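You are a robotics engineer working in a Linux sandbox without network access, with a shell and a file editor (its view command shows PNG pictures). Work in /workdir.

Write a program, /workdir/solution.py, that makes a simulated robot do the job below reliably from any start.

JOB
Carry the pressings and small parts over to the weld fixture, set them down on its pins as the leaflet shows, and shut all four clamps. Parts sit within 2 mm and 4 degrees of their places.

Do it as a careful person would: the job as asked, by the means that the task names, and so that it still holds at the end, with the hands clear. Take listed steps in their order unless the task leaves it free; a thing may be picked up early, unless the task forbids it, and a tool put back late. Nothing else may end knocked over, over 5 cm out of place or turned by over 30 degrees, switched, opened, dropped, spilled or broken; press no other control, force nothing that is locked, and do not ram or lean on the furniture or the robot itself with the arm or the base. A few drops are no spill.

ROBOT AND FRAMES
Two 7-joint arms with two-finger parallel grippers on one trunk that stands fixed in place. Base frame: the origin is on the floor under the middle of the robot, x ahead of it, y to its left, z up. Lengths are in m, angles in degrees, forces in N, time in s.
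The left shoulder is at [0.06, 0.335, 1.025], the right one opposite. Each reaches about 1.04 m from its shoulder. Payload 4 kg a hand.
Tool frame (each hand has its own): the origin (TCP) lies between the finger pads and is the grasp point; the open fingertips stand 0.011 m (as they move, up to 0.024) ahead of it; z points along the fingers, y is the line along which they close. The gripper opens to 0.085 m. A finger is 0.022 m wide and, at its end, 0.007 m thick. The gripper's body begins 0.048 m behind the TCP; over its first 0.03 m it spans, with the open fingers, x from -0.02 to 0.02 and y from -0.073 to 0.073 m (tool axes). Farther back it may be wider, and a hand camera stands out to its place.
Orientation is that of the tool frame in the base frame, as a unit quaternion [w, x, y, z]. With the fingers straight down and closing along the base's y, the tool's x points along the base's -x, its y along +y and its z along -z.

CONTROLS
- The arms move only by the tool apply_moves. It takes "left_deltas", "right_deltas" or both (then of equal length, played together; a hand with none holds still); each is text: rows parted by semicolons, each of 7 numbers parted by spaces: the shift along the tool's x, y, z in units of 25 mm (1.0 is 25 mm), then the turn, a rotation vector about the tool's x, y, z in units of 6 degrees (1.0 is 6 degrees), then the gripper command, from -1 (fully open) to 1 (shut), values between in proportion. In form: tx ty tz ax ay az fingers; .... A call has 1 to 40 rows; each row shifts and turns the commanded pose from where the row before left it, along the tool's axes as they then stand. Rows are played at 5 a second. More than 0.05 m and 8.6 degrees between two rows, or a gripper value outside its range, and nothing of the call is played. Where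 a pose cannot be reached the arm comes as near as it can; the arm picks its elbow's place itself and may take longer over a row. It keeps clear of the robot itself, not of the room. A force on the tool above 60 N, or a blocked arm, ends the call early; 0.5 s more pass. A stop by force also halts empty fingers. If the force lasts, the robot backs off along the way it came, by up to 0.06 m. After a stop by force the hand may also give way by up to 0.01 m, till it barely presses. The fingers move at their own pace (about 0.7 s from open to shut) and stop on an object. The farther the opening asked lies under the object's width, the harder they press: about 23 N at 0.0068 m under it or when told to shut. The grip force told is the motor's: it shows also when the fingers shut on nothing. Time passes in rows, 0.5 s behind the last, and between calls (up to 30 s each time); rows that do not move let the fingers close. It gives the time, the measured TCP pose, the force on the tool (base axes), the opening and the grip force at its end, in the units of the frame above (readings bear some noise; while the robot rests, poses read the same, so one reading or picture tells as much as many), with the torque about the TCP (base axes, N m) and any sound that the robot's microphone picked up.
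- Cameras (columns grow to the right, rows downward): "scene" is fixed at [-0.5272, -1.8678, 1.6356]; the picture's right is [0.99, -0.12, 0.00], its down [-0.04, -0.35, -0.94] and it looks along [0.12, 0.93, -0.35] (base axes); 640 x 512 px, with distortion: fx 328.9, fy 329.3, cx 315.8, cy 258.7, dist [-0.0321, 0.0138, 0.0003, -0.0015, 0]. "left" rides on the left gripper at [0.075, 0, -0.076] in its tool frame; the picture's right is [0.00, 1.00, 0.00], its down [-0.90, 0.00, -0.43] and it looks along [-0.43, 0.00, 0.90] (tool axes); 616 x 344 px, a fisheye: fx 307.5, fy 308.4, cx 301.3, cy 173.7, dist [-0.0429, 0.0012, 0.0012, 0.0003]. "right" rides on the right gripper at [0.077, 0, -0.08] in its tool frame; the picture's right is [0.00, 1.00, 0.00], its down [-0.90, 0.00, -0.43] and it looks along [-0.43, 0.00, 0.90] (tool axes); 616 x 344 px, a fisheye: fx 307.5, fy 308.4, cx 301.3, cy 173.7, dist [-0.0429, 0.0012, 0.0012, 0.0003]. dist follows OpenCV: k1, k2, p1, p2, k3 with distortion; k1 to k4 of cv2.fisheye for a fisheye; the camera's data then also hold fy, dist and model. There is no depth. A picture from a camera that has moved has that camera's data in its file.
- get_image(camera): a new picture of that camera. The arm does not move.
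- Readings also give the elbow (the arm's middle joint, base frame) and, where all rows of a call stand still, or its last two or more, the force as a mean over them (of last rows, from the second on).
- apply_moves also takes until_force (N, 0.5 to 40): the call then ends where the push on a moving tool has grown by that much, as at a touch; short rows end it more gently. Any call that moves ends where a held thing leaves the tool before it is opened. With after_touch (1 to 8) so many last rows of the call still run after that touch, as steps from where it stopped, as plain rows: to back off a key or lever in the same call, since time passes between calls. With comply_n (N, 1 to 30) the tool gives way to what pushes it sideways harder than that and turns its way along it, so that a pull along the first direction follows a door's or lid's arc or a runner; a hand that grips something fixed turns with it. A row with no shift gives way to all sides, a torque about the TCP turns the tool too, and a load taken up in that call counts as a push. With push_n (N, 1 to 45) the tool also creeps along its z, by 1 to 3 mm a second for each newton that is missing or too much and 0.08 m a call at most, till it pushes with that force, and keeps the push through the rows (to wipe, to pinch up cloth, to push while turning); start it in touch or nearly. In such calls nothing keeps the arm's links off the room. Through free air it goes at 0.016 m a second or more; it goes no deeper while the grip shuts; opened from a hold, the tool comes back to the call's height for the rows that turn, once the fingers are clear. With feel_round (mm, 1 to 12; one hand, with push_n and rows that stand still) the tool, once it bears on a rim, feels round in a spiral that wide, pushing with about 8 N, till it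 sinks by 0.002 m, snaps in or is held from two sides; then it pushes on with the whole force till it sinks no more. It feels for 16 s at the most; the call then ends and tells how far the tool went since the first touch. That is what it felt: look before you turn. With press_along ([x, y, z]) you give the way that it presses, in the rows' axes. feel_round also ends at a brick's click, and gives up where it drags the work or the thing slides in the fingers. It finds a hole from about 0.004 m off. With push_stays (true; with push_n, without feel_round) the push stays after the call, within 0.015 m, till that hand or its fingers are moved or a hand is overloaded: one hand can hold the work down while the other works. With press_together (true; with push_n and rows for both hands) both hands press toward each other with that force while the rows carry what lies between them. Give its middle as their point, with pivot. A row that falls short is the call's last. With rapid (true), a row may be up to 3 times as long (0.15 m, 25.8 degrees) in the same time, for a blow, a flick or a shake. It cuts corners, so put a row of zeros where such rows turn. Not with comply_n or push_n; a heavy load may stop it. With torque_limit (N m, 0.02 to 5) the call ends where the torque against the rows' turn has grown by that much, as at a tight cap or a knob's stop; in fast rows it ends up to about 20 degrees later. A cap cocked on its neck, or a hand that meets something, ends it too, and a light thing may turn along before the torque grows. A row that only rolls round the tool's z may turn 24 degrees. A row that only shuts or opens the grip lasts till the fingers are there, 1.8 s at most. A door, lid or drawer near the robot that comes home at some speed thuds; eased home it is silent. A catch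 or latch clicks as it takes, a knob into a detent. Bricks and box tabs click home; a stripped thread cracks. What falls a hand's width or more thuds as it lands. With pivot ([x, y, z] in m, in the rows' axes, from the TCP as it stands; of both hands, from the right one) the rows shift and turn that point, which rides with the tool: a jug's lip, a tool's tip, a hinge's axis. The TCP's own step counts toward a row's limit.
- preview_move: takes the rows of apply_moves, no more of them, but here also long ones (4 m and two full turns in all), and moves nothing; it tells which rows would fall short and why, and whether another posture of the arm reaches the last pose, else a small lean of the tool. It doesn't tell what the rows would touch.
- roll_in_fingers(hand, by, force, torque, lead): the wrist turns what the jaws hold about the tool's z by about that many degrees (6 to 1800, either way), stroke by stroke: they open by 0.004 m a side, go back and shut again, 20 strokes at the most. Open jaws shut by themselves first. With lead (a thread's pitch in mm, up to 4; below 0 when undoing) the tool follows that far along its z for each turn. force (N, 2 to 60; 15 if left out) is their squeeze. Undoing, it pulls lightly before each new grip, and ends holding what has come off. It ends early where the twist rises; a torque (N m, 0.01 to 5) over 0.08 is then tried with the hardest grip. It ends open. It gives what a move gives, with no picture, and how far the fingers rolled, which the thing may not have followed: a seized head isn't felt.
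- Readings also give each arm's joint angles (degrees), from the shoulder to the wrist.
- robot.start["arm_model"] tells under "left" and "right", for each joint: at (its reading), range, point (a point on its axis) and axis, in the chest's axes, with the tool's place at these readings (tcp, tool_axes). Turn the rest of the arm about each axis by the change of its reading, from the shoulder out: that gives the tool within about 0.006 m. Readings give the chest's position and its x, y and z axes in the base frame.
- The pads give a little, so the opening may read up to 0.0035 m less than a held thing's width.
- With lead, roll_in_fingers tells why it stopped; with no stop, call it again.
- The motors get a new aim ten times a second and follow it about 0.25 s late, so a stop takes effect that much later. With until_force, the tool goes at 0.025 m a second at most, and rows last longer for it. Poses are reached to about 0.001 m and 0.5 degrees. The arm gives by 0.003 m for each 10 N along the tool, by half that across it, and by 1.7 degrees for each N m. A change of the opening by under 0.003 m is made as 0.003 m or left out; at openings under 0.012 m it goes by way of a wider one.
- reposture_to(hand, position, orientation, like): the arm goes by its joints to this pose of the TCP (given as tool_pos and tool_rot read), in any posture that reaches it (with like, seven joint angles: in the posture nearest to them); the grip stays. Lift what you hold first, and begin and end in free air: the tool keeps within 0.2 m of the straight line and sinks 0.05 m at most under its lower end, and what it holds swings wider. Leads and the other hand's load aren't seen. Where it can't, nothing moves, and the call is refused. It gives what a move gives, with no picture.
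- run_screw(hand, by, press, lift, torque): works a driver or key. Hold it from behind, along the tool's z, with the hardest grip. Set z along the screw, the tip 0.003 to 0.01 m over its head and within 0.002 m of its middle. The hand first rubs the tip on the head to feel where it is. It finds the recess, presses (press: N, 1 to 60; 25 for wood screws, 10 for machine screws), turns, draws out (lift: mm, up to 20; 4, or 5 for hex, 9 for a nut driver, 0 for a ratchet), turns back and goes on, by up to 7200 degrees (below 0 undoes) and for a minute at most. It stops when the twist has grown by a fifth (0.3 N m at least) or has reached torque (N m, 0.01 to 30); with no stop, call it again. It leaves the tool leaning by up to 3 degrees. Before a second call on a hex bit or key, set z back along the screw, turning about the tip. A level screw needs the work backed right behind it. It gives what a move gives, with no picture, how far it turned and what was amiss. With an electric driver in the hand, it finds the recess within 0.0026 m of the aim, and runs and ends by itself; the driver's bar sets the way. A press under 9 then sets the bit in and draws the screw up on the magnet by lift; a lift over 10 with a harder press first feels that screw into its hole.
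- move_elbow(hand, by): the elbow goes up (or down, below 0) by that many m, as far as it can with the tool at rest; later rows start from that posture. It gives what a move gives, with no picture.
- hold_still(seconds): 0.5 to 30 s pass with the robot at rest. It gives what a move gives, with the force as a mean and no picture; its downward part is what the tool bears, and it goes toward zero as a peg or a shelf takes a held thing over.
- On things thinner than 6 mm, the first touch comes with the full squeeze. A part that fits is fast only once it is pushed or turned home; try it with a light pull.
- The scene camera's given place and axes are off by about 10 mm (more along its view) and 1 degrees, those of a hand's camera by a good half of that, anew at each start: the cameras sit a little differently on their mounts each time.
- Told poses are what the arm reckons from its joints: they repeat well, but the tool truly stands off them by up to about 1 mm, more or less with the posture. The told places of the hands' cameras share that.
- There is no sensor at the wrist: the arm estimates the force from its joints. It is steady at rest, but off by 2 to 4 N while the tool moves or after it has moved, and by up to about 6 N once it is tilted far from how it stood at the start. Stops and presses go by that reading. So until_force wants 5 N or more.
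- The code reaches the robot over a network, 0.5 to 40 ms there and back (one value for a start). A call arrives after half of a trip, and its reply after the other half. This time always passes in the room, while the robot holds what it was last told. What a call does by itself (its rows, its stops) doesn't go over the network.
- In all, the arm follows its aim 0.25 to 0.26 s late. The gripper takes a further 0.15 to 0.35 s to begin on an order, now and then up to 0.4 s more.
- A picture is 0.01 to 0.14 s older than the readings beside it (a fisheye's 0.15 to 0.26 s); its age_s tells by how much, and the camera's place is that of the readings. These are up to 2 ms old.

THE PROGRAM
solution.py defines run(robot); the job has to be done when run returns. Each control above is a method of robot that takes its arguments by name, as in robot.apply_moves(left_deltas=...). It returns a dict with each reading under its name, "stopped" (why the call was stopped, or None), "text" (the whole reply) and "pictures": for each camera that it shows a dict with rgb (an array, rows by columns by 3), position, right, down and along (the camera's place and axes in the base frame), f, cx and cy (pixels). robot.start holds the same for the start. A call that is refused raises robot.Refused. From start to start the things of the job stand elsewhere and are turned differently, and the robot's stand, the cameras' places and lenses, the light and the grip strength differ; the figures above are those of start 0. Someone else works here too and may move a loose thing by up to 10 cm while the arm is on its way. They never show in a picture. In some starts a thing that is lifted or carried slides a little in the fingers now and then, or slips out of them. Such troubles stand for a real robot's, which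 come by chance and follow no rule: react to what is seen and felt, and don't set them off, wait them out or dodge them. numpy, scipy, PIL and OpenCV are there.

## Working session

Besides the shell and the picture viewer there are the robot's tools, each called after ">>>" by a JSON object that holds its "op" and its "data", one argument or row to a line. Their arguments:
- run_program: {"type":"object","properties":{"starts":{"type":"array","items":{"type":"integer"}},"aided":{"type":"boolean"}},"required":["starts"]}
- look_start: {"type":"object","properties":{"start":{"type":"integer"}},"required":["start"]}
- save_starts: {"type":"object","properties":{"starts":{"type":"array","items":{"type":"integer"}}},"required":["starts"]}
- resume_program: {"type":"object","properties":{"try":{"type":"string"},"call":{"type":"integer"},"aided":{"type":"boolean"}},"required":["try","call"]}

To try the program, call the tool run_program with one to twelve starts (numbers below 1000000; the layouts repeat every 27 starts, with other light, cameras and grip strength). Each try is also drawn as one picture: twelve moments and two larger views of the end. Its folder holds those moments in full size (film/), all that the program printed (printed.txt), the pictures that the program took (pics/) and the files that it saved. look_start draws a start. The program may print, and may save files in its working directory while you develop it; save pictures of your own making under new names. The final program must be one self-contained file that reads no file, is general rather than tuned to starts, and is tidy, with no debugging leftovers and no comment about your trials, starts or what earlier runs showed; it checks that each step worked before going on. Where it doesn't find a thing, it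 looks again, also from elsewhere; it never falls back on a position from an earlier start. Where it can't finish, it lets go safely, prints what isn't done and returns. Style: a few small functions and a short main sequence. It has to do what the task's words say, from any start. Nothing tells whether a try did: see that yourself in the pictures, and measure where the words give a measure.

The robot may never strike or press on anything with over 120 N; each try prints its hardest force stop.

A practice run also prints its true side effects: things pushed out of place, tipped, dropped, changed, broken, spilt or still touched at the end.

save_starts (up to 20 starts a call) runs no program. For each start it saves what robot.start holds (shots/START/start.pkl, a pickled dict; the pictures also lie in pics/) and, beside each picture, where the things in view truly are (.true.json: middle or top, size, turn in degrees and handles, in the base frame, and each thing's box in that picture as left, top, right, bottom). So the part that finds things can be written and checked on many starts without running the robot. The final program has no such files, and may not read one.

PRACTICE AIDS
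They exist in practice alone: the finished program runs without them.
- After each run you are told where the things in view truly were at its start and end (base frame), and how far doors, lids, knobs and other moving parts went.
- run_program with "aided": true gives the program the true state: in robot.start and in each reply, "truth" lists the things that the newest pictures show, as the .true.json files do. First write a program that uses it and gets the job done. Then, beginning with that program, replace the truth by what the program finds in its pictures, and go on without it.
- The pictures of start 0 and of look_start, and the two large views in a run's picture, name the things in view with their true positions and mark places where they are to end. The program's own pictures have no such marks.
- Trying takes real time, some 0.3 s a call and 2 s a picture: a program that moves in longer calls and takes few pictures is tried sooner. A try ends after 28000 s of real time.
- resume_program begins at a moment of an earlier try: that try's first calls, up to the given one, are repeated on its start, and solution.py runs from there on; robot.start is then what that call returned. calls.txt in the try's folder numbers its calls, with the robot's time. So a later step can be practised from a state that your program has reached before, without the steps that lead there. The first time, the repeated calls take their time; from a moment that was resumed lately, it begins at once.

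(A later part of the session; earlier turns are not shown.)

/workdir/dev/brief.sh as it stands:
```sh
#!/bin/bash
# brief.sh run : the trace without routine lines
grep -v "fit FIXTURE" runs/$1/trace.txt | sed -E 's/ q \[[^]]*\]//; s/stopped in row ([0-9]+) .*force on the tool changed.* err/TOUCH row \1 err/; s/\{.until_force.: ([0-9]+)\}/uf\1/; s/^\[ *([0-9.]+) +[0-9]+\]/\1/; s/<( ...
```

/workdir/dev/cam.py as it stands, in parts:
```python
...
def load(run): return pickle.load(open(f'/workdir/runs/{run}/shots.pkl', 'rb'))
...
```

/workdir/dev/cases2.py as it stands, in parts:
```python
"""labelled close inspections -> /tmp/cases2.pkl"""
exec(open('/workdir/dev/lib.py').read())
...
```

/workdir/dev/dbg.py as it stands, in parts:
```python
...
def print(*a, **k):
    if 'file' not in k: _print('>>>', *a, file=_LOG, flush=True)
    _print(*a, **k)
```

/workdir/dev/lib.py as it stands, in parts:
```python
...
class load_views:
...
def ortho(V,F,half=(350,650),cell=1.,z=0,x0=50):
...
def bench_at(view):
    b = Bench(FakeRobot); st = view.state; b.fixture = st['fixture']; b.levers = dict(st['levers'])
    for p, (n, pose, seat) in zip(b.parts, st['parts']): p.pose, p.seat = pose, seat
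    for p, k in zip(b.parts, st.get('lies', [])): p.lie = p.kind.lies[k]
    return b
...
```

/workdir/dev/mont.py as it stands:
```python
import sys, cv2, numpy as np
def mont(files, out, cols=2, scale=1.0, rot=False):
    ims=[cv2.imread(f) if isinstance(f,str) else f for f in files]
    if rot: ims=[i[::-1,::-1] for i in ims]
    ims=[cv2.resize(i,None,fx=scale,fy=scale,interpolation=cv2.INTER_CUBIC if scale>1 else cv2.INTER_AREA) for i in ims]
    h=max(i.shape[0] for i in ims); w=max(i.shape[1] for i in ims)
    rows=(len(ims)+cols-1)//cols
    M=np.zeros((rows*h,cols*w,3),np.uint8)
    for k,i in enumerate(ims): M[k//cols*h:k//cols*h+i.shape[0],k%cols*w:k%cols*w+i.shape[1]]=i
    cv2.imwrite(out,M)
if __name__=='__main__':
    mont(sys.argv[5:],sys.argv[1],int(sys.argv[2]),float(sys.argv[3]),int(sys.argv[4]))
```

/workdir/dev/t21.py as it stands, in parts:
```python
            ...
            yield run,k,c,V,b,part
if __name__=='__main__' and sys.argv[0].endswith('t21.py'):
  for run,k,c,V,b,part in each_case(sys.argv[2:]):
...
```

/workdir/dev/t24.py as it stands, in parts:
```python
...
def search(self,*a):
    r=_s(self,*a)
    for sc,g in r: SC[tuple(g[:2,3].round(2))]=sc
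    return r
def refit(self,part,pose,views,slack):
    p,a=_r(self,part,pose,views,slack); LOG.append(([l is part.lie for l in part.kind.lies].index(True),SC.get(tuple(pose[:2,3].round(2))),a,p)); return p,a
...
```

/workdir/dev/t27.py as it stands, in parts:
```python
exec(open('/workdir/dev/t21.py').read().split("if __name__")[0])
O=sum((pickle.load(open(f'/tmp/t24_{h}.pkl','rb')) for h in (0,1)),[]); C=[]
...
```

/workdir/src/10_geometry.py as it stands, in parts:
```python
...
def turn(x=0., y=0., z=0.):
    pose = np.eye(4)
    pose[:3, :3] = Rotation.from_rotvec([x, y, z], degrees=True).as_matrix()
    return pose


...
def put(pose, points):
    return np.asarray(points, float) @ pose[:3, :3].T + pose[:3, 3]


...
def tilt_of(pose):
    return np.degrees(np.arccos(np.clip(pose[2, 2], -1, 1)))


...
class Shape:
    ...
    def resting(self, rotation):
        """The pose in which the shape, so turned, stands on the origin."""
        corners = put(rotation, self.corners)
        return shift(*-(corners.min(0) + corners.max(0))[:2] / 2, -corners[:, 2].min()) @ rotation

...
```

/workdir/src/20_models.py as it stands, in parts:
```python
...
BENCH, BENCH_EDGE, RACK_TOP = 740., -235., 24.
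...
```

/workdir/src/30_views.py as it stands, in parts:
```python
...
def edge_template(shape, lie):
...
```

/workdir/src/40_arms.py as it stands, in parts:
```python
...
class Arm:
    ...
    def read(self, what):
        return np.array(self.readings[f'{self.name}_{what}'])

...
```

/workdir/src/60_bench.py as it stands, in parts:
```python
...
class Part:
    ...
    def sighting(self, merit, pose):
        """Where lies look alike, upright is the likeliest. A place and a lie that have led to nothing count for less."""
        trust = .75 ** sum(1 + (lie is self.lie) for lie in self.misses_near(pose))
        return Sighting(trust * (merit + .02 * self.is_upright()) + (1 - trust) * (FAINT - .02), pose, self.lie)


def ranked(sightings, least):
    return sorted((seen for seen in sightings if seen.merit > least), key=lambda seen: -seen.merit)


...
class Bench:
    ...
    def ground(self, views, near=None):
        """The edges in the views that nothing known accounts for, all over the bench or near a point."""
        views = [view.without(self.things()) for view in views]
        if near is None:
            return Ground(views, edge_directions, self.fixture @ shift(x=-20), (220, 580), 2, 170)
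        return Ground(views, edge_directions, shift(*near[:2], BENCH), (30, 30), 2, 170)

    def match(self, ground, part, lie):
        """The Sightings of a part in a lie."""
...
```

```bash
cd /workdir; python3 dev/story.py 023_start1 023_start4 023_start7 023_start9 023_start10 023_start13 | cut -c1-220; grep -h LEANS runs/023*/trace.txt | sed "s/.*'name'://; s/'size.*'yaw/yaw/" | cut -c1-130; python3 dev/cases2.py 023
```

```text
== 023_start1
390.7 CHANNEL 35,-480 y63 c11.9 r w31 t10>-131,165| W30.4 FAIL:set_down:touch
== 023_start4
350.9 CHANNEL -187,-368 y-1 c7.7 r w31 t20>-115,-165| W30.7 FAIL:set_down:touch
== 023_start7
84.5 BRACKET 3,328 y175 c6.5 l w48 t10>-112,-30| W49.1 FAIL:pick_up:left
371.9 CHANNEL -64,-483 y92 c1.0 r w31 t20>-55,213| W30.8 FAIL:set_down:touch
== 023_start9
160.9 BRACKET 44,-266 y132 c6.7 r w48 t50>-107,-30| W49.6 FAIL:sweep:reach FAIL:detour:reach
413.1 CHANNEL -148,-325 y5 c11.2 r w31 t20>-132,25| W30.9 FAIL:set_down:touch
== 023_start10
356.7 CHANNEL -181,-366 y176 c10.5 r w31 t36>-55,-228| W30.8 FAIL:set_down:touch
== 023_start13
319.6 NUT 156,-299 y38 c2.7 r w19 t28>-106,-165| W19.2 FAIL:pick_up:left
343.3 CHANNEL -87,-509 y91 c3.5 r w31 t20>-147,-165| W30.7 FAIL:set_down:touch
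 'silver seat bracket', 'centre': [0.653, -0.167, 0.759], yaw': 49.0, 'tilt': 19, 'foot_top_z': [0.74, 0.778]}
 'silver seat bracket', 'centre': [0.559, 0.066, 0.751], yaw': 170.0, 'tilt': 180, 'foot_top_z': [0.74, 0.762]}
 'coppered weld nut', 'centre': [0.597, 0.009, 0.751], yaw': 94.0, 'tilt': 106, 'foot_top_z': [0.737, 0.765]}
 'coppered weld nut', 'centre': [0.661, 0.237, 0.751], yaw': -176.0, 'tilt': 106, 'foot_top_z': [0.737, 0.765]}
 'silver reinforcement channel', 'centre': [0.584, 0.194, 0.788], yaw': -76.0, 'tilt': 25, 'foot_top_z': [0.74, 0.836]}
 'silver seat bracket', 'centre': [0.66, 0.124, 0.759], yaw': 15.0, 'tilt': 19, 'foot_top_z': [0.74, 0.778]}
 'silver seat bracket', 'centre': [0.54, -0.051, 0.751], yaw': -169.0, 'tilt': 180, 'foot_top_z': [0.74, 0.762]}
 'coppered weld nut', 'centre': [0.594, 0.096, 0.751], yaw': 131.0, 'tilt': 109, 'foot_top_z': [0.733, 0.77]}
 'coppered weld nut', 'centre': [0.604, 0.091, 0.754], yaw': -88.0, 'tilt': 63, 'foot_top_z': [0.74, 0.768]}
 'silver reinforcement channel', 'centre': [0.652, -0.3, 0.8], yaw': -173.0, 'tilt': 34, 'foot_top_z': [0.74, 0.86]}
 'silver seat bracket', 'centre': [0.563, 0.0, 0.751], yaw': -173.0, 'tilt': 180, 'foot_top_z': [0.74, 0.762]}
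 'silver seat bracket', 'centre': [0.824, -0.29, 0.751], yaw': -128.0, 'tilt': 0, 'foot_top_z': [0.74, 0.762]}
 'silver seat bracket', 'centre': [0.669, 0.175, 0.759], yaw': -132.0, 'tilt': 19, 'foot_top_z': [0.74, 0.778]}
 'coppered weld nut', 'centre': [0.569, -0.032, 0.746], yaw': -125.0, 'tilt': 180, 'foot_top_z': [0.74, 0.753]}
 'coppered weld nut', 'centre': [0.58, 0.007, 0.746], yaw': 9.0, 'tilt': 180, 'foot_top_z': [0.74, 0.753]}
 'silver reinforcement channel', 'centre': [0.6, -0.195, 0.786], yaw': 98.0, 'tilt': 24, 'foot_top_z': [0.74, 0.831]}
 'silver seat bracket', 'centre': [0.716, 0.266, 0.763], yaw': 96.0, 'tilt': 127, 'foot_top_z': [0.74, 0.785]}
 'silver seat bracket', 'centre': [0.615, -0.037, 0.759], yaw': -89.0, 'tilt': 19, 'foot_top_z': [0.74, 0.778]}
 'coppered weld nut', 'centre': [0.584, 0.103, 0.746], yaw': -46.0, 'tilt': 180, 'foot_top_z': [0.74, 0.753]}
 'coppered weld nut', 'centre': [0.574, -0.106, 0.746], yaw': 73.0, 'tilt': 180, 'foot_top_z': [0.74, 0.753]}
 'silver reinforcement channel', 'centre': [0.618, 0.176, 0.748], yaw': -152.0, 'tilt': 0, 'foot_top_z': [0.74, 0.756]}
 'silver seat bracket', 'centre': [0.654, 0.168, 0.759], yaw': 8.0, 'tilt': 19, 'foot_top_z': [0.74, 0.778]}
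 'silver seat bracket', 'centre': [0.539, -0.054, 0.751], yaw': -173.0, 'tilt': 180, 'foot_top_z': [0.74, 0.762]}
 'coppered weld nut', 'centre': [0.58, -0.048, 0.746], yaw': -132.0, 'tilt': 180, 'foot_top_z': [0.74, 0.753]}
 'coppered weld nut', 'centre': [0.597, 0.144, 0.751], yaw': -93.0, 'tilt': 106, 'foot_top_z': [0.737, 0.765]}
 'silver reinforcement channel', 'centre': [0.567, 0.003, 0.764], yaw': -66.0, 'tilt': 80, 'foot_top_z': [0.739, 0.789]}
26 [(('channel', 0), 1), (('channel', 25), 2), (('channel', 35), 1), (('channel', 80), 1), (('seat bracket', 0), 1), (('seat bracket', 20), 5), (('seat bracket', 125), 1), (('seat bracket', 180), 4), (('weld nut', 65), 1), (('weld nut', 105), 3), (('weld nut', 110), 1), (('weld nut', 180), 5)]
```

```bash
cd /workdir; python3 dev/cases2.py 022 023 >/dev/null; cat > dev/t28.py <<'EOF'
"""level and leaning matches in the labelled inspections"""
exec(open('/workdir/dev/t21.py').read().split("if __name__")[0])
cases=pickle.load(open('/tmp/cases2.pkl','rb'))
def leaning(self, ground, part, lie, tilts=(18,36), count=5):
    part.lie, size = lie, np.ptp(lie.shape.corners, axis=0).max()
    rests = [lie.shape.resting(turn(*put(turn(z=a), (tilt, 0, 0)))) for tilt in tilts for a in range(0, 360, 45)]
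    yaws = np.arange(0, lie.period, min(15, 600 / size))
    guesses = [(score, guess @ rest) for rest in rests for score, guess in ground.search(edge_template(lie.shape, rest), yaws, 1, 0)]
    out=[]
    for score, guess in sorted(guesses, key=lambda g: -g[0])[:count]:
        pose, agreed = self.refit(part, guess, ground.views, (5, 5, 5, 8, 8, 8)); pose, agreed = self.refit(part, pose, ground.views, (5, 5, 5, 8, 8, 8))
        out.append(part.sighting((score + agreed) / 2, pose))
    return out
def desc(part,s,c):
    if not s: return '-'
    s=s[0]; k=[l is s.lie for l in part.kind.lies].index(True); P=put(s.pose,s.lie.shape.corners); e=np.linalg.norm((P.max(0)+P.min(0))/2-np.array(c['x']['centre'])*1000) if c['x'] else -1
    return 'L%d %.2f t%2.0f e%2.0f z%3.0f'%(k,s.merit,tilt_of(s.pose),e,P[:,2].min()-BENCH)
if sys.argv[0].endswith('t28.py'):
  for c in cases:
    t=(c['x'].get('tilt') or 0) if c['x'] else -1
    if not eval(sys.argv[1],dict(r=c['run'],t=t,n=c['name'],k=c['ns'][0])): continue
    V=load_views(c['run']); b=bench_at(V[c['ns'][0]]); part=next(p for p in b.parts if p.kind.name==c['name'] and p.pose is None); g=b.ground([V[n] for n in c['ns']],c['P'])
    t0=time.time(); lev=ranked([s for lie in part.kind.lies for s in b.match(g,part,lie)],0); t1=time.time()
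    lea=ranked([s for lie in part.kind.lies for s in leaning(b,g,part,lie)],0)
    print(c['run'],c['ns'][0],'%-12s'%c['name'],'t%3d'%t,'| level',desc(part,lev,c),'| lean',desc(part,lea,c),'| %.0f %.0f s'%(t1-t0,time.time()-t1),flush=True)
EOF
export OMP_NUM_THREADS=1 OPENBLAS_NUM_THREADS=1; (timeout 560 python3 dev/t28.py "r[:3]=='023' and n!='weld nut' or t==159" > /tmp/a.log &  timeout 560 python3 dev/t28.py "r[:3]=='023' and n=='weld nut' or t==-1 and k%2 or t==98" > /tmp/b.log; wait) 2>&1 | tail; cat /tmp/a.log /tmp/b.log
```

```text
022_start12 197 seat bracket t159 | level L1 0.40 t 0 e 2 z 10 | lean L1 0.59 t19 e 3 z  1 | 9 5 s
022_start12 232 seat bracket t159 | level L1 0.39 t 0 e 2 z 10 | lean L1 0.59 t19 e 3 z  1 | 10 5 s
023_start1 21 seat bracket t 19 | level L0 0.41 t 0 e 8 z  0 | lean L0 0.61 t17 e 4 z -1 | 7 4 s
023_start1 28 seat bracket t180 | level L1 0.44 t 0 e 1 z  0 | lean L1 0.42 t 4 e 3 z  0 | 4 6 s
023_start1 49 channel      t 25 | level L0 0.38 t 0 e25 z 17 | lean L0 0.51 t24 e 5 z -3 | 5 10 s
023_start10 21 seat bracket t 19 | level L0 0.46 t 0 e 4 z  7 | lean L0 0.72 t20 e 4 z -2 | 10 5 s
023_start10 28 seat bracket t180 | level L1 0.52 t 0 e 1 z  0 | lean L1 0.51 t 1 e 2 z  1 | 5 6 s
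023_start10 49 channel      t 34 | level L0 0.27 t 0 e58 z  0 | lean L0 0.40 t34 e 3 z -3 | 5 8 s
023_start13 21 seat bracket t180 | level L1 0.54 t 0 e 0 z  0 | lean L1 0.49 t 2 e 2 z  1 | 4 5 s
023_start4 21 seat bracket t  0 | level L0 0.71 t 0 e 2 z  0 | lean L0 0.64 t 2 e 3 z -3 | 5 6 s
023_start4 28 seat bracket t 19 | level L0 0.59 t 0 e 8 z  0 | lean L0 0.74 t18 e 4 z -2 | 9 5 s
023_start4 49 channel      t 24 | level L0 0.35 t 0 e39 z  0 | lean L0 0.58 t24 e 3 z -3 | 3 7 s
023_start7 21 seat bracket t127 | level L3 0.21 t 0 e 5 z  0 | lean L2 0.46 t38 e 1 z -0 | 7 5 s
023_start7 28 seat bracket t 19 | level L0 0.43 t 0 e 9 z  0 | lean L0 0.76 t18 e 1 z  1 | 10 7 s
023_start7 49 channel      t  0 | level L0 0.67 t 0 e 1 z  0 | lean L0 0.61 t 2 e 2 z -2 | 3 8 s
023_start9 21 seat bracket t 19 | level L0 0.50 t 0 e 9 z  0 | lean L0 0.68 t16 e 4 z -2 | 10 4 s
023_start9 28 seat bracket t180 | level L1 0.52 t 0 e 1 z  0 | lean L1 0.46 t 1 e 3 z  2 | 5 5 s
023_start9 49 channel      t 80 | level L1 0.42 t 0 e 9 z  0 | lean L1 0.43 t33 e 7 z -5 | 7 8 s
022_start12 157 seat bracket t -1 | level L1 0.20 t 0 e-1 z  0 | lean L2 0.45 t32 e-1 z  7 | 3 5 s
022_start12 227 seat bracket t -1 | level L0 0.24 t 0 e-1 z 16 | lean L1 0.40 t39 e-1 z-17 | 7 3 s
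022_start12 273 crush tube   t -1 | level L0 0.84 t 0 e-1 z  0 | lean L0 0.78 t 1 e-1 z -1 | 0 1 s
022_start14 51 weld nut     t -1 | level - | lean - | 1 2 s
022_start14 75 weld nut     t -1 | level L2 0.35 t 0 e-1 z 24 | lean L2 0.18 t10 e-1 z -1 | 2 1 s
022_start14 199 seat bracket t -1 | level L3 0.34 t 0 e-1 z  0 | lean L2 0.59 t40 e-1 z -3 | 6 5 s
022_start14 221 seat bracket t -1 | level L3 0.36 t 0 e-1 z  0 | lean L2 0.57 t39 e-1 z -3 | 8 5 s
022_start14 251 seat bracket t -1 | level L0 0.23 t 0 e-1 z 15 | lean L0 0.33 t34 e-1 z  1 | 9 4 s
022_start14 263 seat bracket t -1 | level L0 0.22 t 0 e-1 z  0 | lean L2 0.38 t34 e-1 z  3 | 3 5 s
022_start14 275 seat bracket t -1 | level L1 0.23 t 0 e-1 z 24 | lean L0 0.42 t24 e-1 z-22 | 8 5 s
022_start14 295 crush tube   t -1 | level L0 0.24 t 0 e-1 z 55 | lean L1 0.35 t 4 e-1 z 14 | 2 1 s
022_start14 313 crush tube   t -1 | level L1 0.19 t 0 e-1 z 16 | lean L0 0.22 t43 e-1 z -5 | 2 1 s
022_start16 97 weld nut     t 98 | level L2 0.42 t 0 e 1 z  0 | lean L2 0.55 t18 e 1 z -1 | 1 3 s
022_start16 163 seat bracket t -1 | level L2 0.22 t 0 e-1 z 53 | lean L3 0.40 t16 e-1 z -0 | 6 2 s
022_start6 48 weld nut     t 98 | level L2 0.42 t 0 e 2 z  0 | lean L2 0.55 t35 e 1 z -2 | 2 2 s
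022_start6 78 weld nut     t 98 | level L2 0.47 t 0 e 3 z  0 | lean L2 0.58 t12 e 2 z  1 | 1 2 s
022_start6 81 weld nut     t -1 | level L2 0.20 t 0 e-1 z 54 | lean L1 0.02 t29 e-1 z  8 | 2 1 s
022_start6 93 weld nut     t 98 | level L2 0.43 t 0 e 3 z  0 | lean L2 0.63 t14 e 2 z -1 | 2 4 s
022_start6 100 weld nut     t 98 | level L2 0.41 t 0 e 2 z  0 | lean L2 0.44 t 3 e 3 z -0 | 1 3 s
022_start6 103 weld nut     t 98 | level L2 0.47 t 0 e 3 z  0 | lean L2 0.60 t12 e 3 z  1 | 1 2 s
022_start6 119 weld nut     t 98 | level L2 0.44 t 0 e 1 z  0 | lean L2 0.57 t13 e 2 z -1 | 1 3 s
022_start6 122 weld nut     t 98 | level L2 0.45 t 0 e 1 z  0 | lean L2 0.56 t13 e 1 z -0 | 1 2 s
022_start6 148 weld nut     t 98 | level L2 0.37 t 0 e 5 z  0 | lean L2 0.44 t27 e 1 z -1 | 1 2 s
022_start6 205 weld nut     t -1 | level L2 0.26 t 0 e-1 z 45 | lean L1 0.02 t36 e-1 z-13 | 2 0 s
022_start6 217 weld nut     t 98 | level L2 0.39 t 0 e 2 z  0 | lean L2 0.45 t 7 e 3 z -2 | 1 2 s
022_start6 263 seat bracket t -1 | level L1 0.27 t 0 e-1 z  0 | lean L2 0.45 t28 e-1 z -2 | 3 5 s
022_start6 293 seat bracket t -1 | level L2 0.31 t 0 e-1 z 17 | lean L1 0.37 t 7 e-1 z -1 | 12 3 s
022_start8 91 weld nut     t -1 | level L2 0.24 t 0 e-1 z 24 | lean - | 2 0 s
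023_start1 35 weld nut     t106 | level L2 0.51 t 0 e 2 z  0 | lean L2 0.56 t18 e 3 z  1 | 1 2 s
023_start1 42 weld nut     t106 | level L2 0.44 t 0 e 2 z  0 | lean L2 0.45 t14 e 6 z  4 | 2 2 s
023_start10 35 weld nut     t109 | level L2 0.51 t 0 e 2 z  0 | lean L2 0.56 t13 e 2 z -1 | 1 2 s
023_start10 42 weld nut     t 63 | level L2 0.38 t 0 e 6 z  0 | lean L2 0.56 t33 e22 z -6 | 3 2 s
023_start4 35 weld nut     t180 | level L1 0.74 t 0 e 2 z  0 | lean L1 0.71 t 1 e 2 z  1 | 2 3 s
023_start4 42 weld nut     t180 | level L1 0.64 t 0 e 1 z  0 | lean L1 0.60 t 6 e 1 z -1 | 2 2 s
023_start7 35 weld nut     t180 | level L1 0.65 t 0 e 1 z  0 | lean L1 0.60 t 6 e 1 z -2 | 1 3 s
023_start7 42 weld nut     t180 | level L1 0.67 t 0 e 2 z  0 | lean L1 0.64 t 3 e 2 z -0 | 2 3 s
023_start9 35 weld nut     t180 | level L1 0.66 t 0 e 2 z  0 | lean L1 0.66 t 3 e 2 z  0 | 2 2 s
023_start9 42 weld nut     t106 | level L2 0.36 t 0 e 3 z  0 | lean L2 0.43 t18 e 2 z -3 | 2 3 s
```

```bash
cd /workdir; cat > /tmp/o.py <<'EOF'
exec(open('/workdir/dev/lib.py').read())
ims=[]
for run in ('022_start14','022_start16','023_start9','020_start154'):
    V=load_views(run); W=V[2:16]; F=V[18].state['fixture']; ims.append(ortho(W,F,half=(330,620),cell=1.3,x0=80))
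mont(ims,'/tmp/m.png',2)
EOF
python3 /tmp/o.py
```

```text
(no output)
```

View /tmp/m.png

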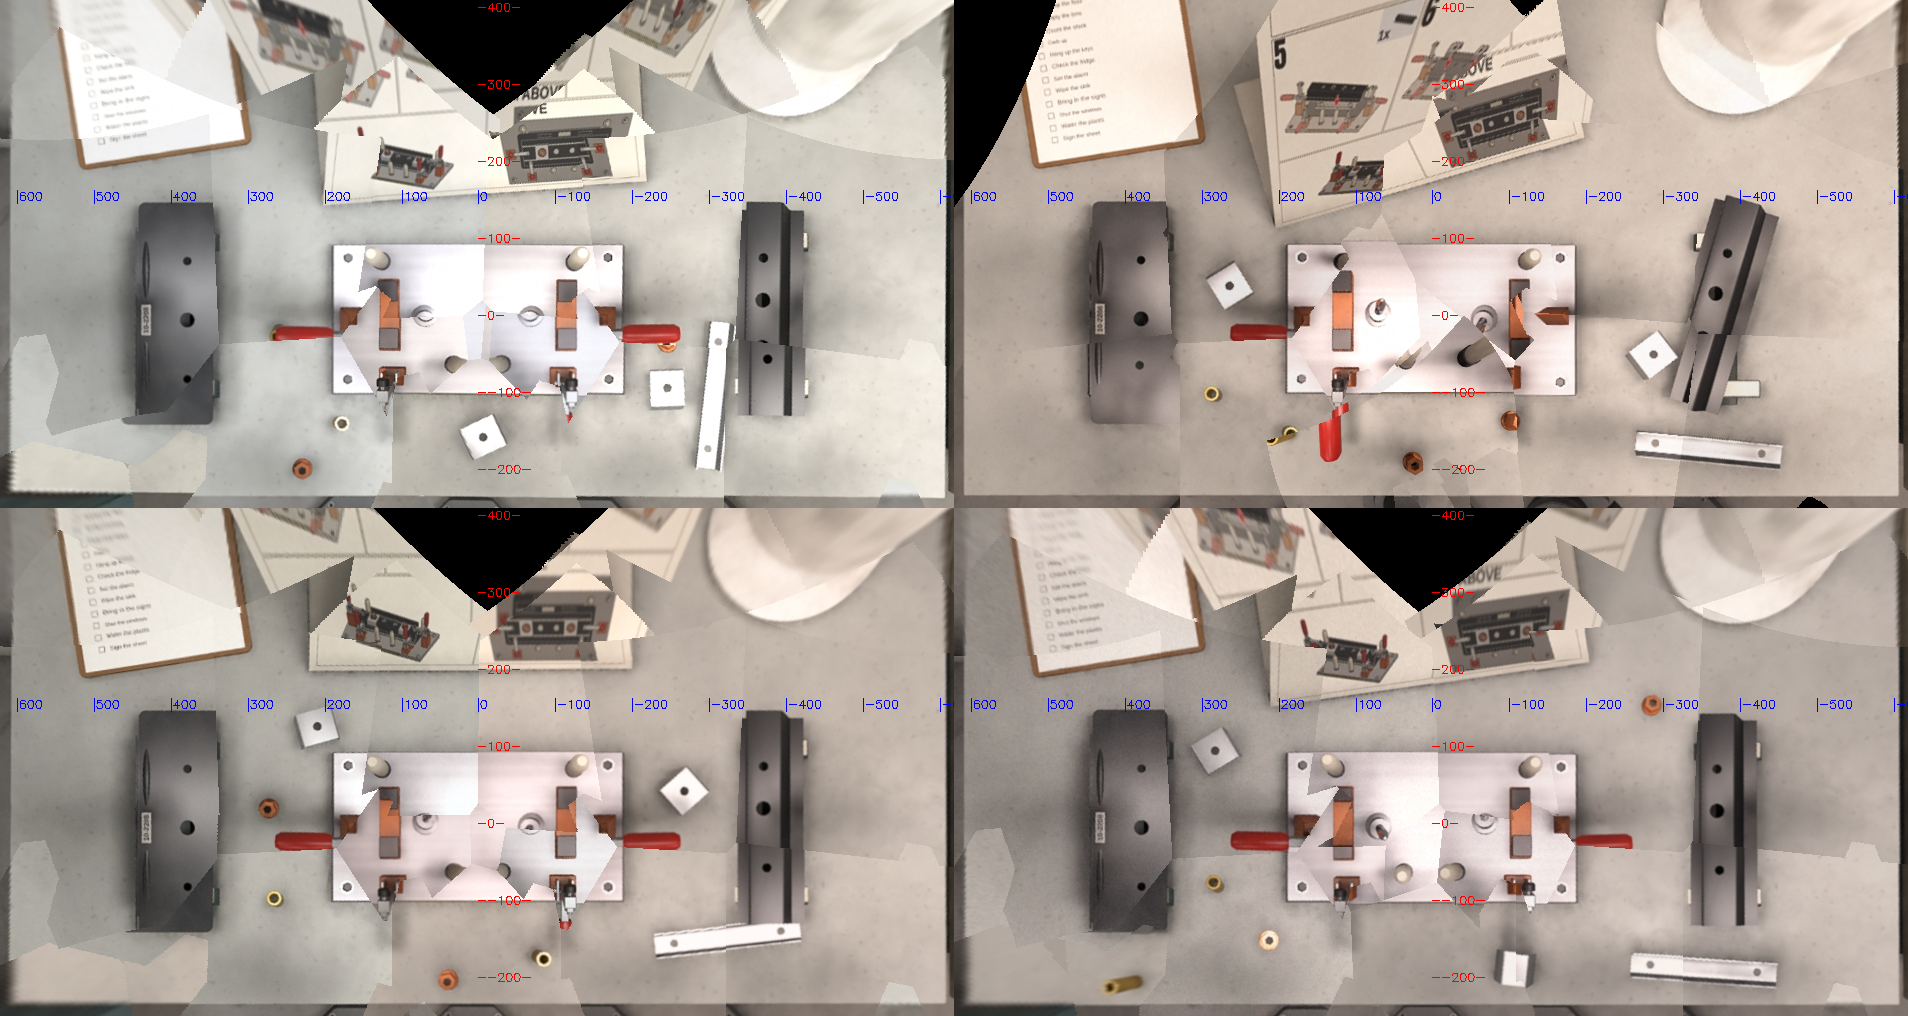

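```bash
cd /workdir; cp -r src /tmp/src_v5 2>/dev/null; ls; ls dev; wc -l src/*; cat src/60_bench.py
```

```text
__pycache__
dev
pics
runs
shots
solution.py
src
start0
ba.py
base.py
brief.sh
cam.py
cases.py
cases2.py
dbg.py
drops.py
e1.py
e2.py
e3.py
e4.py
e5.py
e6.py
exp_aim.py
exp_drop.py
exp_fall.py
exp_lean.py
exp_scatter.py
exp_tumble.py
exp_views.py
he0.npy
holds.py
inhand.py
lib.py
mk.sh
mock.py
mont.py
ortho.py
scatter.py
scatter018.pkl
shapefit.py
slips.py
slips2.py
story.py
t1.py
t10.py
t11.py
t12.py
t13.py
t14.py
t15.py
t16.py
t17.py
t18.py
t19.py
t2.py
t20.py
t21.py
t22.py
t23.py
t24.py
t25.py
t26.py
t27.py
t28.py
t3.py
t4.py
t5.py
t6.py
t7.py
t8.py
t9.py
top.py
  173 src/10_geometry.py
  187 src/20_models.py
  226 src/30_views.py
  173 src/40_arms.py
  217 src/50_plans.py
  255 src/60_bench.py
  275 src/70_job.py
 1506 total


# ---------------------------------------------------------------- what stands on the bench

SPOTS = [(-130, 430), (50, 450), (60, 230), (-130, 220), (-130, 0), (-130, -220), (60, -230), (50, -450), (-130, -430)]
SLANTS = (55, 50), (0, 0), (55, -50), (55, 0), (45, 85), (45, -85), (25, 0), (35, 40), (35, -40)
FAINT, FOUND, SURE = .36, .44, .56
Sighting = namedtuple('Sighting', 'merit pose lie')


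class Unfinished(Exception):
    pass


class Part:
    def __init__(self, kind):
        self.kind, self.lie, self.pose, self.seat, self.last_seen = kind, kind.lies[0], None, None, None
        self.tried, self.misses = [], []

    def is_upright(self):
        return self.lie is self.kind.lies[0]

    def lose(self):
        if self.pose is not None:
            self.pose, self.last_seen = None, self.pose[:3, 3]

    def doubt(self, arm, hold):
        """A cost for a hold like one that has not brought this part to its seat."""
        return sum(5 / (1 + strides(hold.pose, plan.hold.pose, 10) / 2) for plan in self.tried if plan.arm is arm)

    def miss(self):
        """Notes that the part could not be taken where and as it seemed to lie."""
        self.misses.append((self.pose, self.lie))

    def misses_near(self, pose):
        return [lie for place, lie in self.misses if np.linalg.norm((place - pose)[:3, 3]) < 10]

    def sighting(self, merit, pose):
        """Where lies look alike, upright is the likeliest. A place and a lie that have led to nothing count for less."""
        trust = .75 ** sum(1 + (lie is self.lie) for lie in self.misses_near(pose))
        return Sighting(trust * (merit + .02 * self.is_upright()) + (1 - trust) * (FAINT - .02), pose, self.lie)


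def ranked(sightings, least):
    return sorted((seen for seen in sightings if seen.merit > least), key=lambda seen: -seen.merit)


def levelled(pose):
    """A pose that lies about level on the bench or on a rack, made exactly so."""
    for z in (BENCH, BENCH + RACK_TOP):
        if tilt_of(pose) < 2 and abs(pose[2, 3] - z) < 4:
            return shift(*pose[:2, 3], z) @ turn(z=heading(pose[:3, 0]))
    return pose


def paint_search(views, frame, half, yaws):
    return Ground(views, warm_patches, frame, half, 3, 270).search(paint_template, yaws, 1, 0)[0]


class Bench:
    """The fixture, its levers and the parts as last seen, and the arms that work on them."""

    def __init__(self, robot):
        readings = dict(robot.start)
        self.all_arms = [Arm(robot, name, readings) for name in ('left', 'right')]
        self.arms, self.fixture = self.all_arms, None
        self.parts = [Part(kind) for kind in KINDS for _ in kind.seats]
        self.levers = dict.fromkeys(CLAMPS, LEVER_OPEN)

    def things(self, *without):
        """(shape, pose) of all that is known, but for some parts, levers or shapes."""
        things = [(FIXTURE, FIXTURE, self.fixture), (RACKS, RACKS, self.fixture)]
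        things += [(clamp, LEVER, self.fixture @ lever_pose(clamp, angle)) for clamp, angle in self.levers.items()]
        things += [(part, part.lie.shape, part.pose) for part in self.parts if part.pose is not None]
        return [(shape, pose) for key, shape, pose in things if key not in without]

    def room(self, without):
        """The leaflet leans back from a line behind the plate, or behind the part that is to be taken."""
        foot = 110.
        if without in self.parts:
            foot = max(foot, put(inv(self.fixture) @ without.pose, without.lie.shape.corners)[:, 0].max() + 10)
        return Room(self.things(without), self.fixture, foot)

    def use(self, arm):
        """Parks all arms but one, or all for None."""
        for other in self.all_arms:
            if not other.parked and (other is not arm or arm.is_wound_up()):
                other.park()
        if arm is not None and arm.parked:
            arm.unpark()

    def spots(self):
        return [put(self.fixture, (x, y, 10)) for x, y in SPOTS]

    def nearest_arm(self, point):
        return min(self.arms, key=lambda arm: np.linalg.norm(point - arm.shoulder))

    def look_at(self, point, distance=290, arm=None, **how):
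        """A list of one view of a point, or of none if it is out of reach."""
        arm = arm or self.nearest_arm(point)
        pose = arm.viewpoint(point, distance, **how)
        if pose is None:
            return []
        self.use(arm)
        arm.asked = 85.
        arm.sweep(pose)
        return [arm.look()]

    def calibrate(self, arm, first):
        """Solves the fixture's pose together with the mount of an arm's camera. Gives the views."""
        views = []
        for swings in ((0, -40, 40), (-20, 20), (-55, 55)):
            for swing in swings:
                views += self.look_at(put(self.fixture, (0, 0, 40)), 280, arm, swing=swing, roll=.9 * swing, best_tilt=35)
            arm.mount[:] = 0
            pose = paint_search(views, self.fixture, (60, 60), np.arange(-8, 8.1, 1))[1]
            for seen, reaches in ((views, (14, 12, 10, 8, 6, 5, 4, 3)), (views + [first], (6, 4, 3, 2, 2))):
                pose, agreed = fit(FIXTURE, pose, seen, (8, 8, 0, 0, 0, 2), self.things(FIXTURE), reaches,
                                   mount_slack=(6, 6, 10, .7, .7, .7))
            if agreed > .45:
                for _ in range(2):
                    fit(OPEN_PADS, shift(), [view.of_hand() for view in views], (0,) * 6, mount_slack=(20, 20, 30, 0, 0, 0))
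                    pose = fit(FIXTURE, pose, views, (8, 8, 2, 0, 0, 2), self.things(FIXTURE), mount_slack=(0, 0, 0, .7, .7, .7))[0]
                self.fixture = pose
                return views
        raise Unfinished('the fixture was not found')

    def explore(self):
        """Finds the fixture, calibrates the hand cameras on it and looks for the parts."""
        first = {arm: arm.look() for arm in self.arms}
        self.fixture = paint_search(list(first.values()), shift(550, 0, BENCH), (450, 850), np.arange(-90, 91, 2.5))[1]
        self.use(None)
        self.arms = [arm for arm in self.arms if any(self.nearest_arm(spot) is arm for spot in self.spots())]
        views = []
        for arm in self.arms[::-1]:
            views += self.calibrate(arm, first[arm])
            views += [view for spot in self.spots()[::-arm.side] if self.nearest_arm(spot) is arm for view in self.look_at(spot)]
        ground = self.ground(views)
        for part in self.parts:
            part.pose = next((seen.pose for seen in ranked(self.match(ground, part, part.lie), FOUND)), None)

    def refit(self, part, pose, views, slack):
        """A part's pose and agreement from the views that show it best."""
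        shape, covers = part.lie.shape, self.things(part)
        points = put(pose, shape.skin[::len(shape.skin) // 150])
        shown = [view.shows(points, covers) for view in views]
        worth = np.array([len(k) ** 2 / np.linalg.norm(view.pose[:3, 3] - pose[:3, 3]) ** 3 * (len(k) > len(points) / 5)
                          for view, k in zip(views, shown)])
        if not worth.any():
            return pose, np.nan
        first = worth.argmax()
        best = [k for k in np.argsort(-worth) if views[k].mount is views[first].mount and worth[k] > worth[first] / 4][:3]
        pose, agreed = fit(shape, pose, [views[k] for k in best], slack, covers)
        if len(best) > 1:
            each = [fit(shape, pose, [views[k]], (1, 1, 0, 0, 0, 0), covers, (3, 2)) for k in best]
            each = [agreed - .15 * max(0, np.linalg.norm(own - pose) - 1.2) for own, agreed in each]
            agreed = np.average(np.nan_to_num(each), weights=worth[best])
        colours = views[first].sample(views[first].project(points[shown[first]])[None])
        warm_or_glaring = np.maximum(warmth(colours), colours[..., 0] > 240).mean() > .12
        return pose, agreed - .3 * (part.kind.warm and not warm_or_glaring)

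    def under(self, points):
        """Which points lie in or under something known, the levers aside."""
        return hidden(points, points[0] + (0, 0, 5000), self.things(*CLAMPS))

    def could_lie(self, part, pose):
        """Whether there is room for a part at a pose and, if it is level, something to bear it."""
        points, skin = put(pose, part.lie.shape.points), put(pose, part.lie.shape.skin[::7])
        crowded = self.under(points + (0, 0, 3)).mean() > .3 or any(
            np.linalg.norm(put(other.pose, other.lie.shape.points).mean(0) - points.mean(0)) < 14
            for other in self.parts if other.pose is not None and (other.seat is None or other.kind is part.kind))
        return not crowded and (pose[2, 3] < BENCH + 5 or tilt_of(pose) > 5 or (self.under(skin - (0, 0, 4)) > self.under(skin)).any())

    def ground(self, views, near=None):
        """The edges in the views that nothing known accounts for, all over the bench or near a point."""
        views = [view.without(self.things()) for view in views]
        if near is None:
            return Ground(views, edge_directions, self.fixture @ shift(x=-20), (220, 580), 2, 170)
        return Ground(views, edge_directions, shift(*near[:2], BENCH), (30, 30), 2, 170)

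    def match(self, ground, part, lie):
        """The Sightings of a part in a lie."""
        sightings, best, part.lie, size = [], FAINT, lie, np.ptp(lie.shape.corners, axis=0).max()
        for rest in part.kind.rests:
            slack = (5, 5, 8, 5, 5, 5) if part.kind.rests is ON_RACK else (5, 5, min(1, rest[2, 3]), 0, 0, 5)
            yaws = np.arange(0, lie.period, min(15, 600 / size))
            for score, guess in ground.search(edge_template(lie.shape, rest), yaws, 3 if size > 100 else 14, 15):
                if score > best - .2 and self.could_lie(part, guess @ rest):
                    for mistaken in (0, 90)[:1 + (40 < size < 60)]:
                        pose, agreed = self.refit(part, guess @ rest @ turn(z=mistaken), ground.views, slack)
                        sightings.append(part.sighting((score + agreed) / 2, levelled(pose)))
                        best = max(best, sightings[-1].merit)
            if best > SURE:
                break
        return sightings

    def search(self, ground, part):
        """The Sightings of a part in any lie, the best first."""
        return ranked((seen for lie in part.kind.lies for seen in self.match(ground, part, lie)), FAINT)

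    def inspect(self, part, seen):
        """The Sightings of a part about where it was seen, from close by and from the three sides that show most of it."""
        points, views = put(seen.pose, seen.lie.shape.skin[::25]), []
        arm, room = self.nearest_arm(points.mean(0)), self.room(None)
        ways = [way for slant in SLANTS for way in close_looks(room, arm, points, *slant)[:1]]
        ways.sort(key=lambda way: round(3 * hidden(points, (way[1] @ CAMERA)[:3, 3], self.things()).mean()))
        for high, pose in ways[:3]:
            self.use(arm)
            arm.asked = 85.
            views += [arm.look()] if arm.sweep(high) and arm.go(pose) else []
            arm.climb([high])
        return self.search(self.ground(views, seen.pose[:3, 3]), part)

    def seek(self, part, least=FAINT):
        """Looks for a part where it was last, then all over the bench, then from other sides. True if it is found."""
        rounds = [(max(least, enough), [(spot, swing) for spot in self.spots()]) for enough, swing in ((FOUND, 0), (FOUND, 45), (0, -45))]
        if part.last_seen is not None:
            rounds.insert(0, (SURE, [(np.r_[part.last_seen[:2], BENCH + 10], swing) for swing in (-40, 40)]))
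        views, inspected, found = [], [], []
        for count, (enough, looks) in enumerate(rounds, 1):
            views += [view for spot, swing in looks for view in self.look_at(spot, swing=swing, best_tilt=25 + abs(swing) // 4)]
            for seen in self.search(self.ground(views), part):
                place = seen.pose[:3, 3]
                if len(inspected) < 2 * count and not ranked(found, SURE) and all(np.linalg.norm(place - p) > 25 for p in inspected):
                    inspected.append(place)
                    found += self.inspect(part, seen)
            if ranked(found, enough):
                _, part.pose, part.lie = ranked(found, enough)[0]
                return True
        return False

    def seat_under(self, part):
        """The number of the seat on which a loose part happens to sit as it should, or None."""
        for seat, place in enumerate(part.kind.seats):
            miss = between(self.fixture @ place, part.pose)
            askew = abs(wrap(miss[5], part.lie.period)) * (part.lie.period > 15)
            if part.is_upright() and np.linalg.norm(miss[:3]) < 4 and askew < 3:
                return seat
        return None

    def fixture_in(self, view):
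        """The fixture's pose as one view has it, which is where that hand has to go."""
        pose, agreed = fit(FIXTURE, self.fixture, [view], (2, 2, .3, .1, .1, .3), self.things(FIXTURE), (5, 3, 2, 2))
        return pose if agreed > .3 else self.fixture

    def see_lever(self, clamp, view):
        """Measures a lever's angle as the one at which its handle covers most red and least else. False if it isn't seen."""
        hinge, angles = self.fixture_in(view) @ CLAMPS[clamp], np.arange(0, LEVER_OPEN + 1, 2.5)
        red = redness(view.smooth)
        covered = [red[view.inside(put(hinge @ turn(y=-angle), LEVER.solids[0].points)) & view.clear > 0] for angle in angles]
        best = np.argmax([(pixels - .4).sum() for pixels in covered])
        seen = len(covered[best]) > 100 and covered[best].mean() > .6
        if seen:
            self.levers[clamp] = angles[best] if angles[best] < LEVER_OPEN - 15 else LEVER_OPEN
        return seen
```

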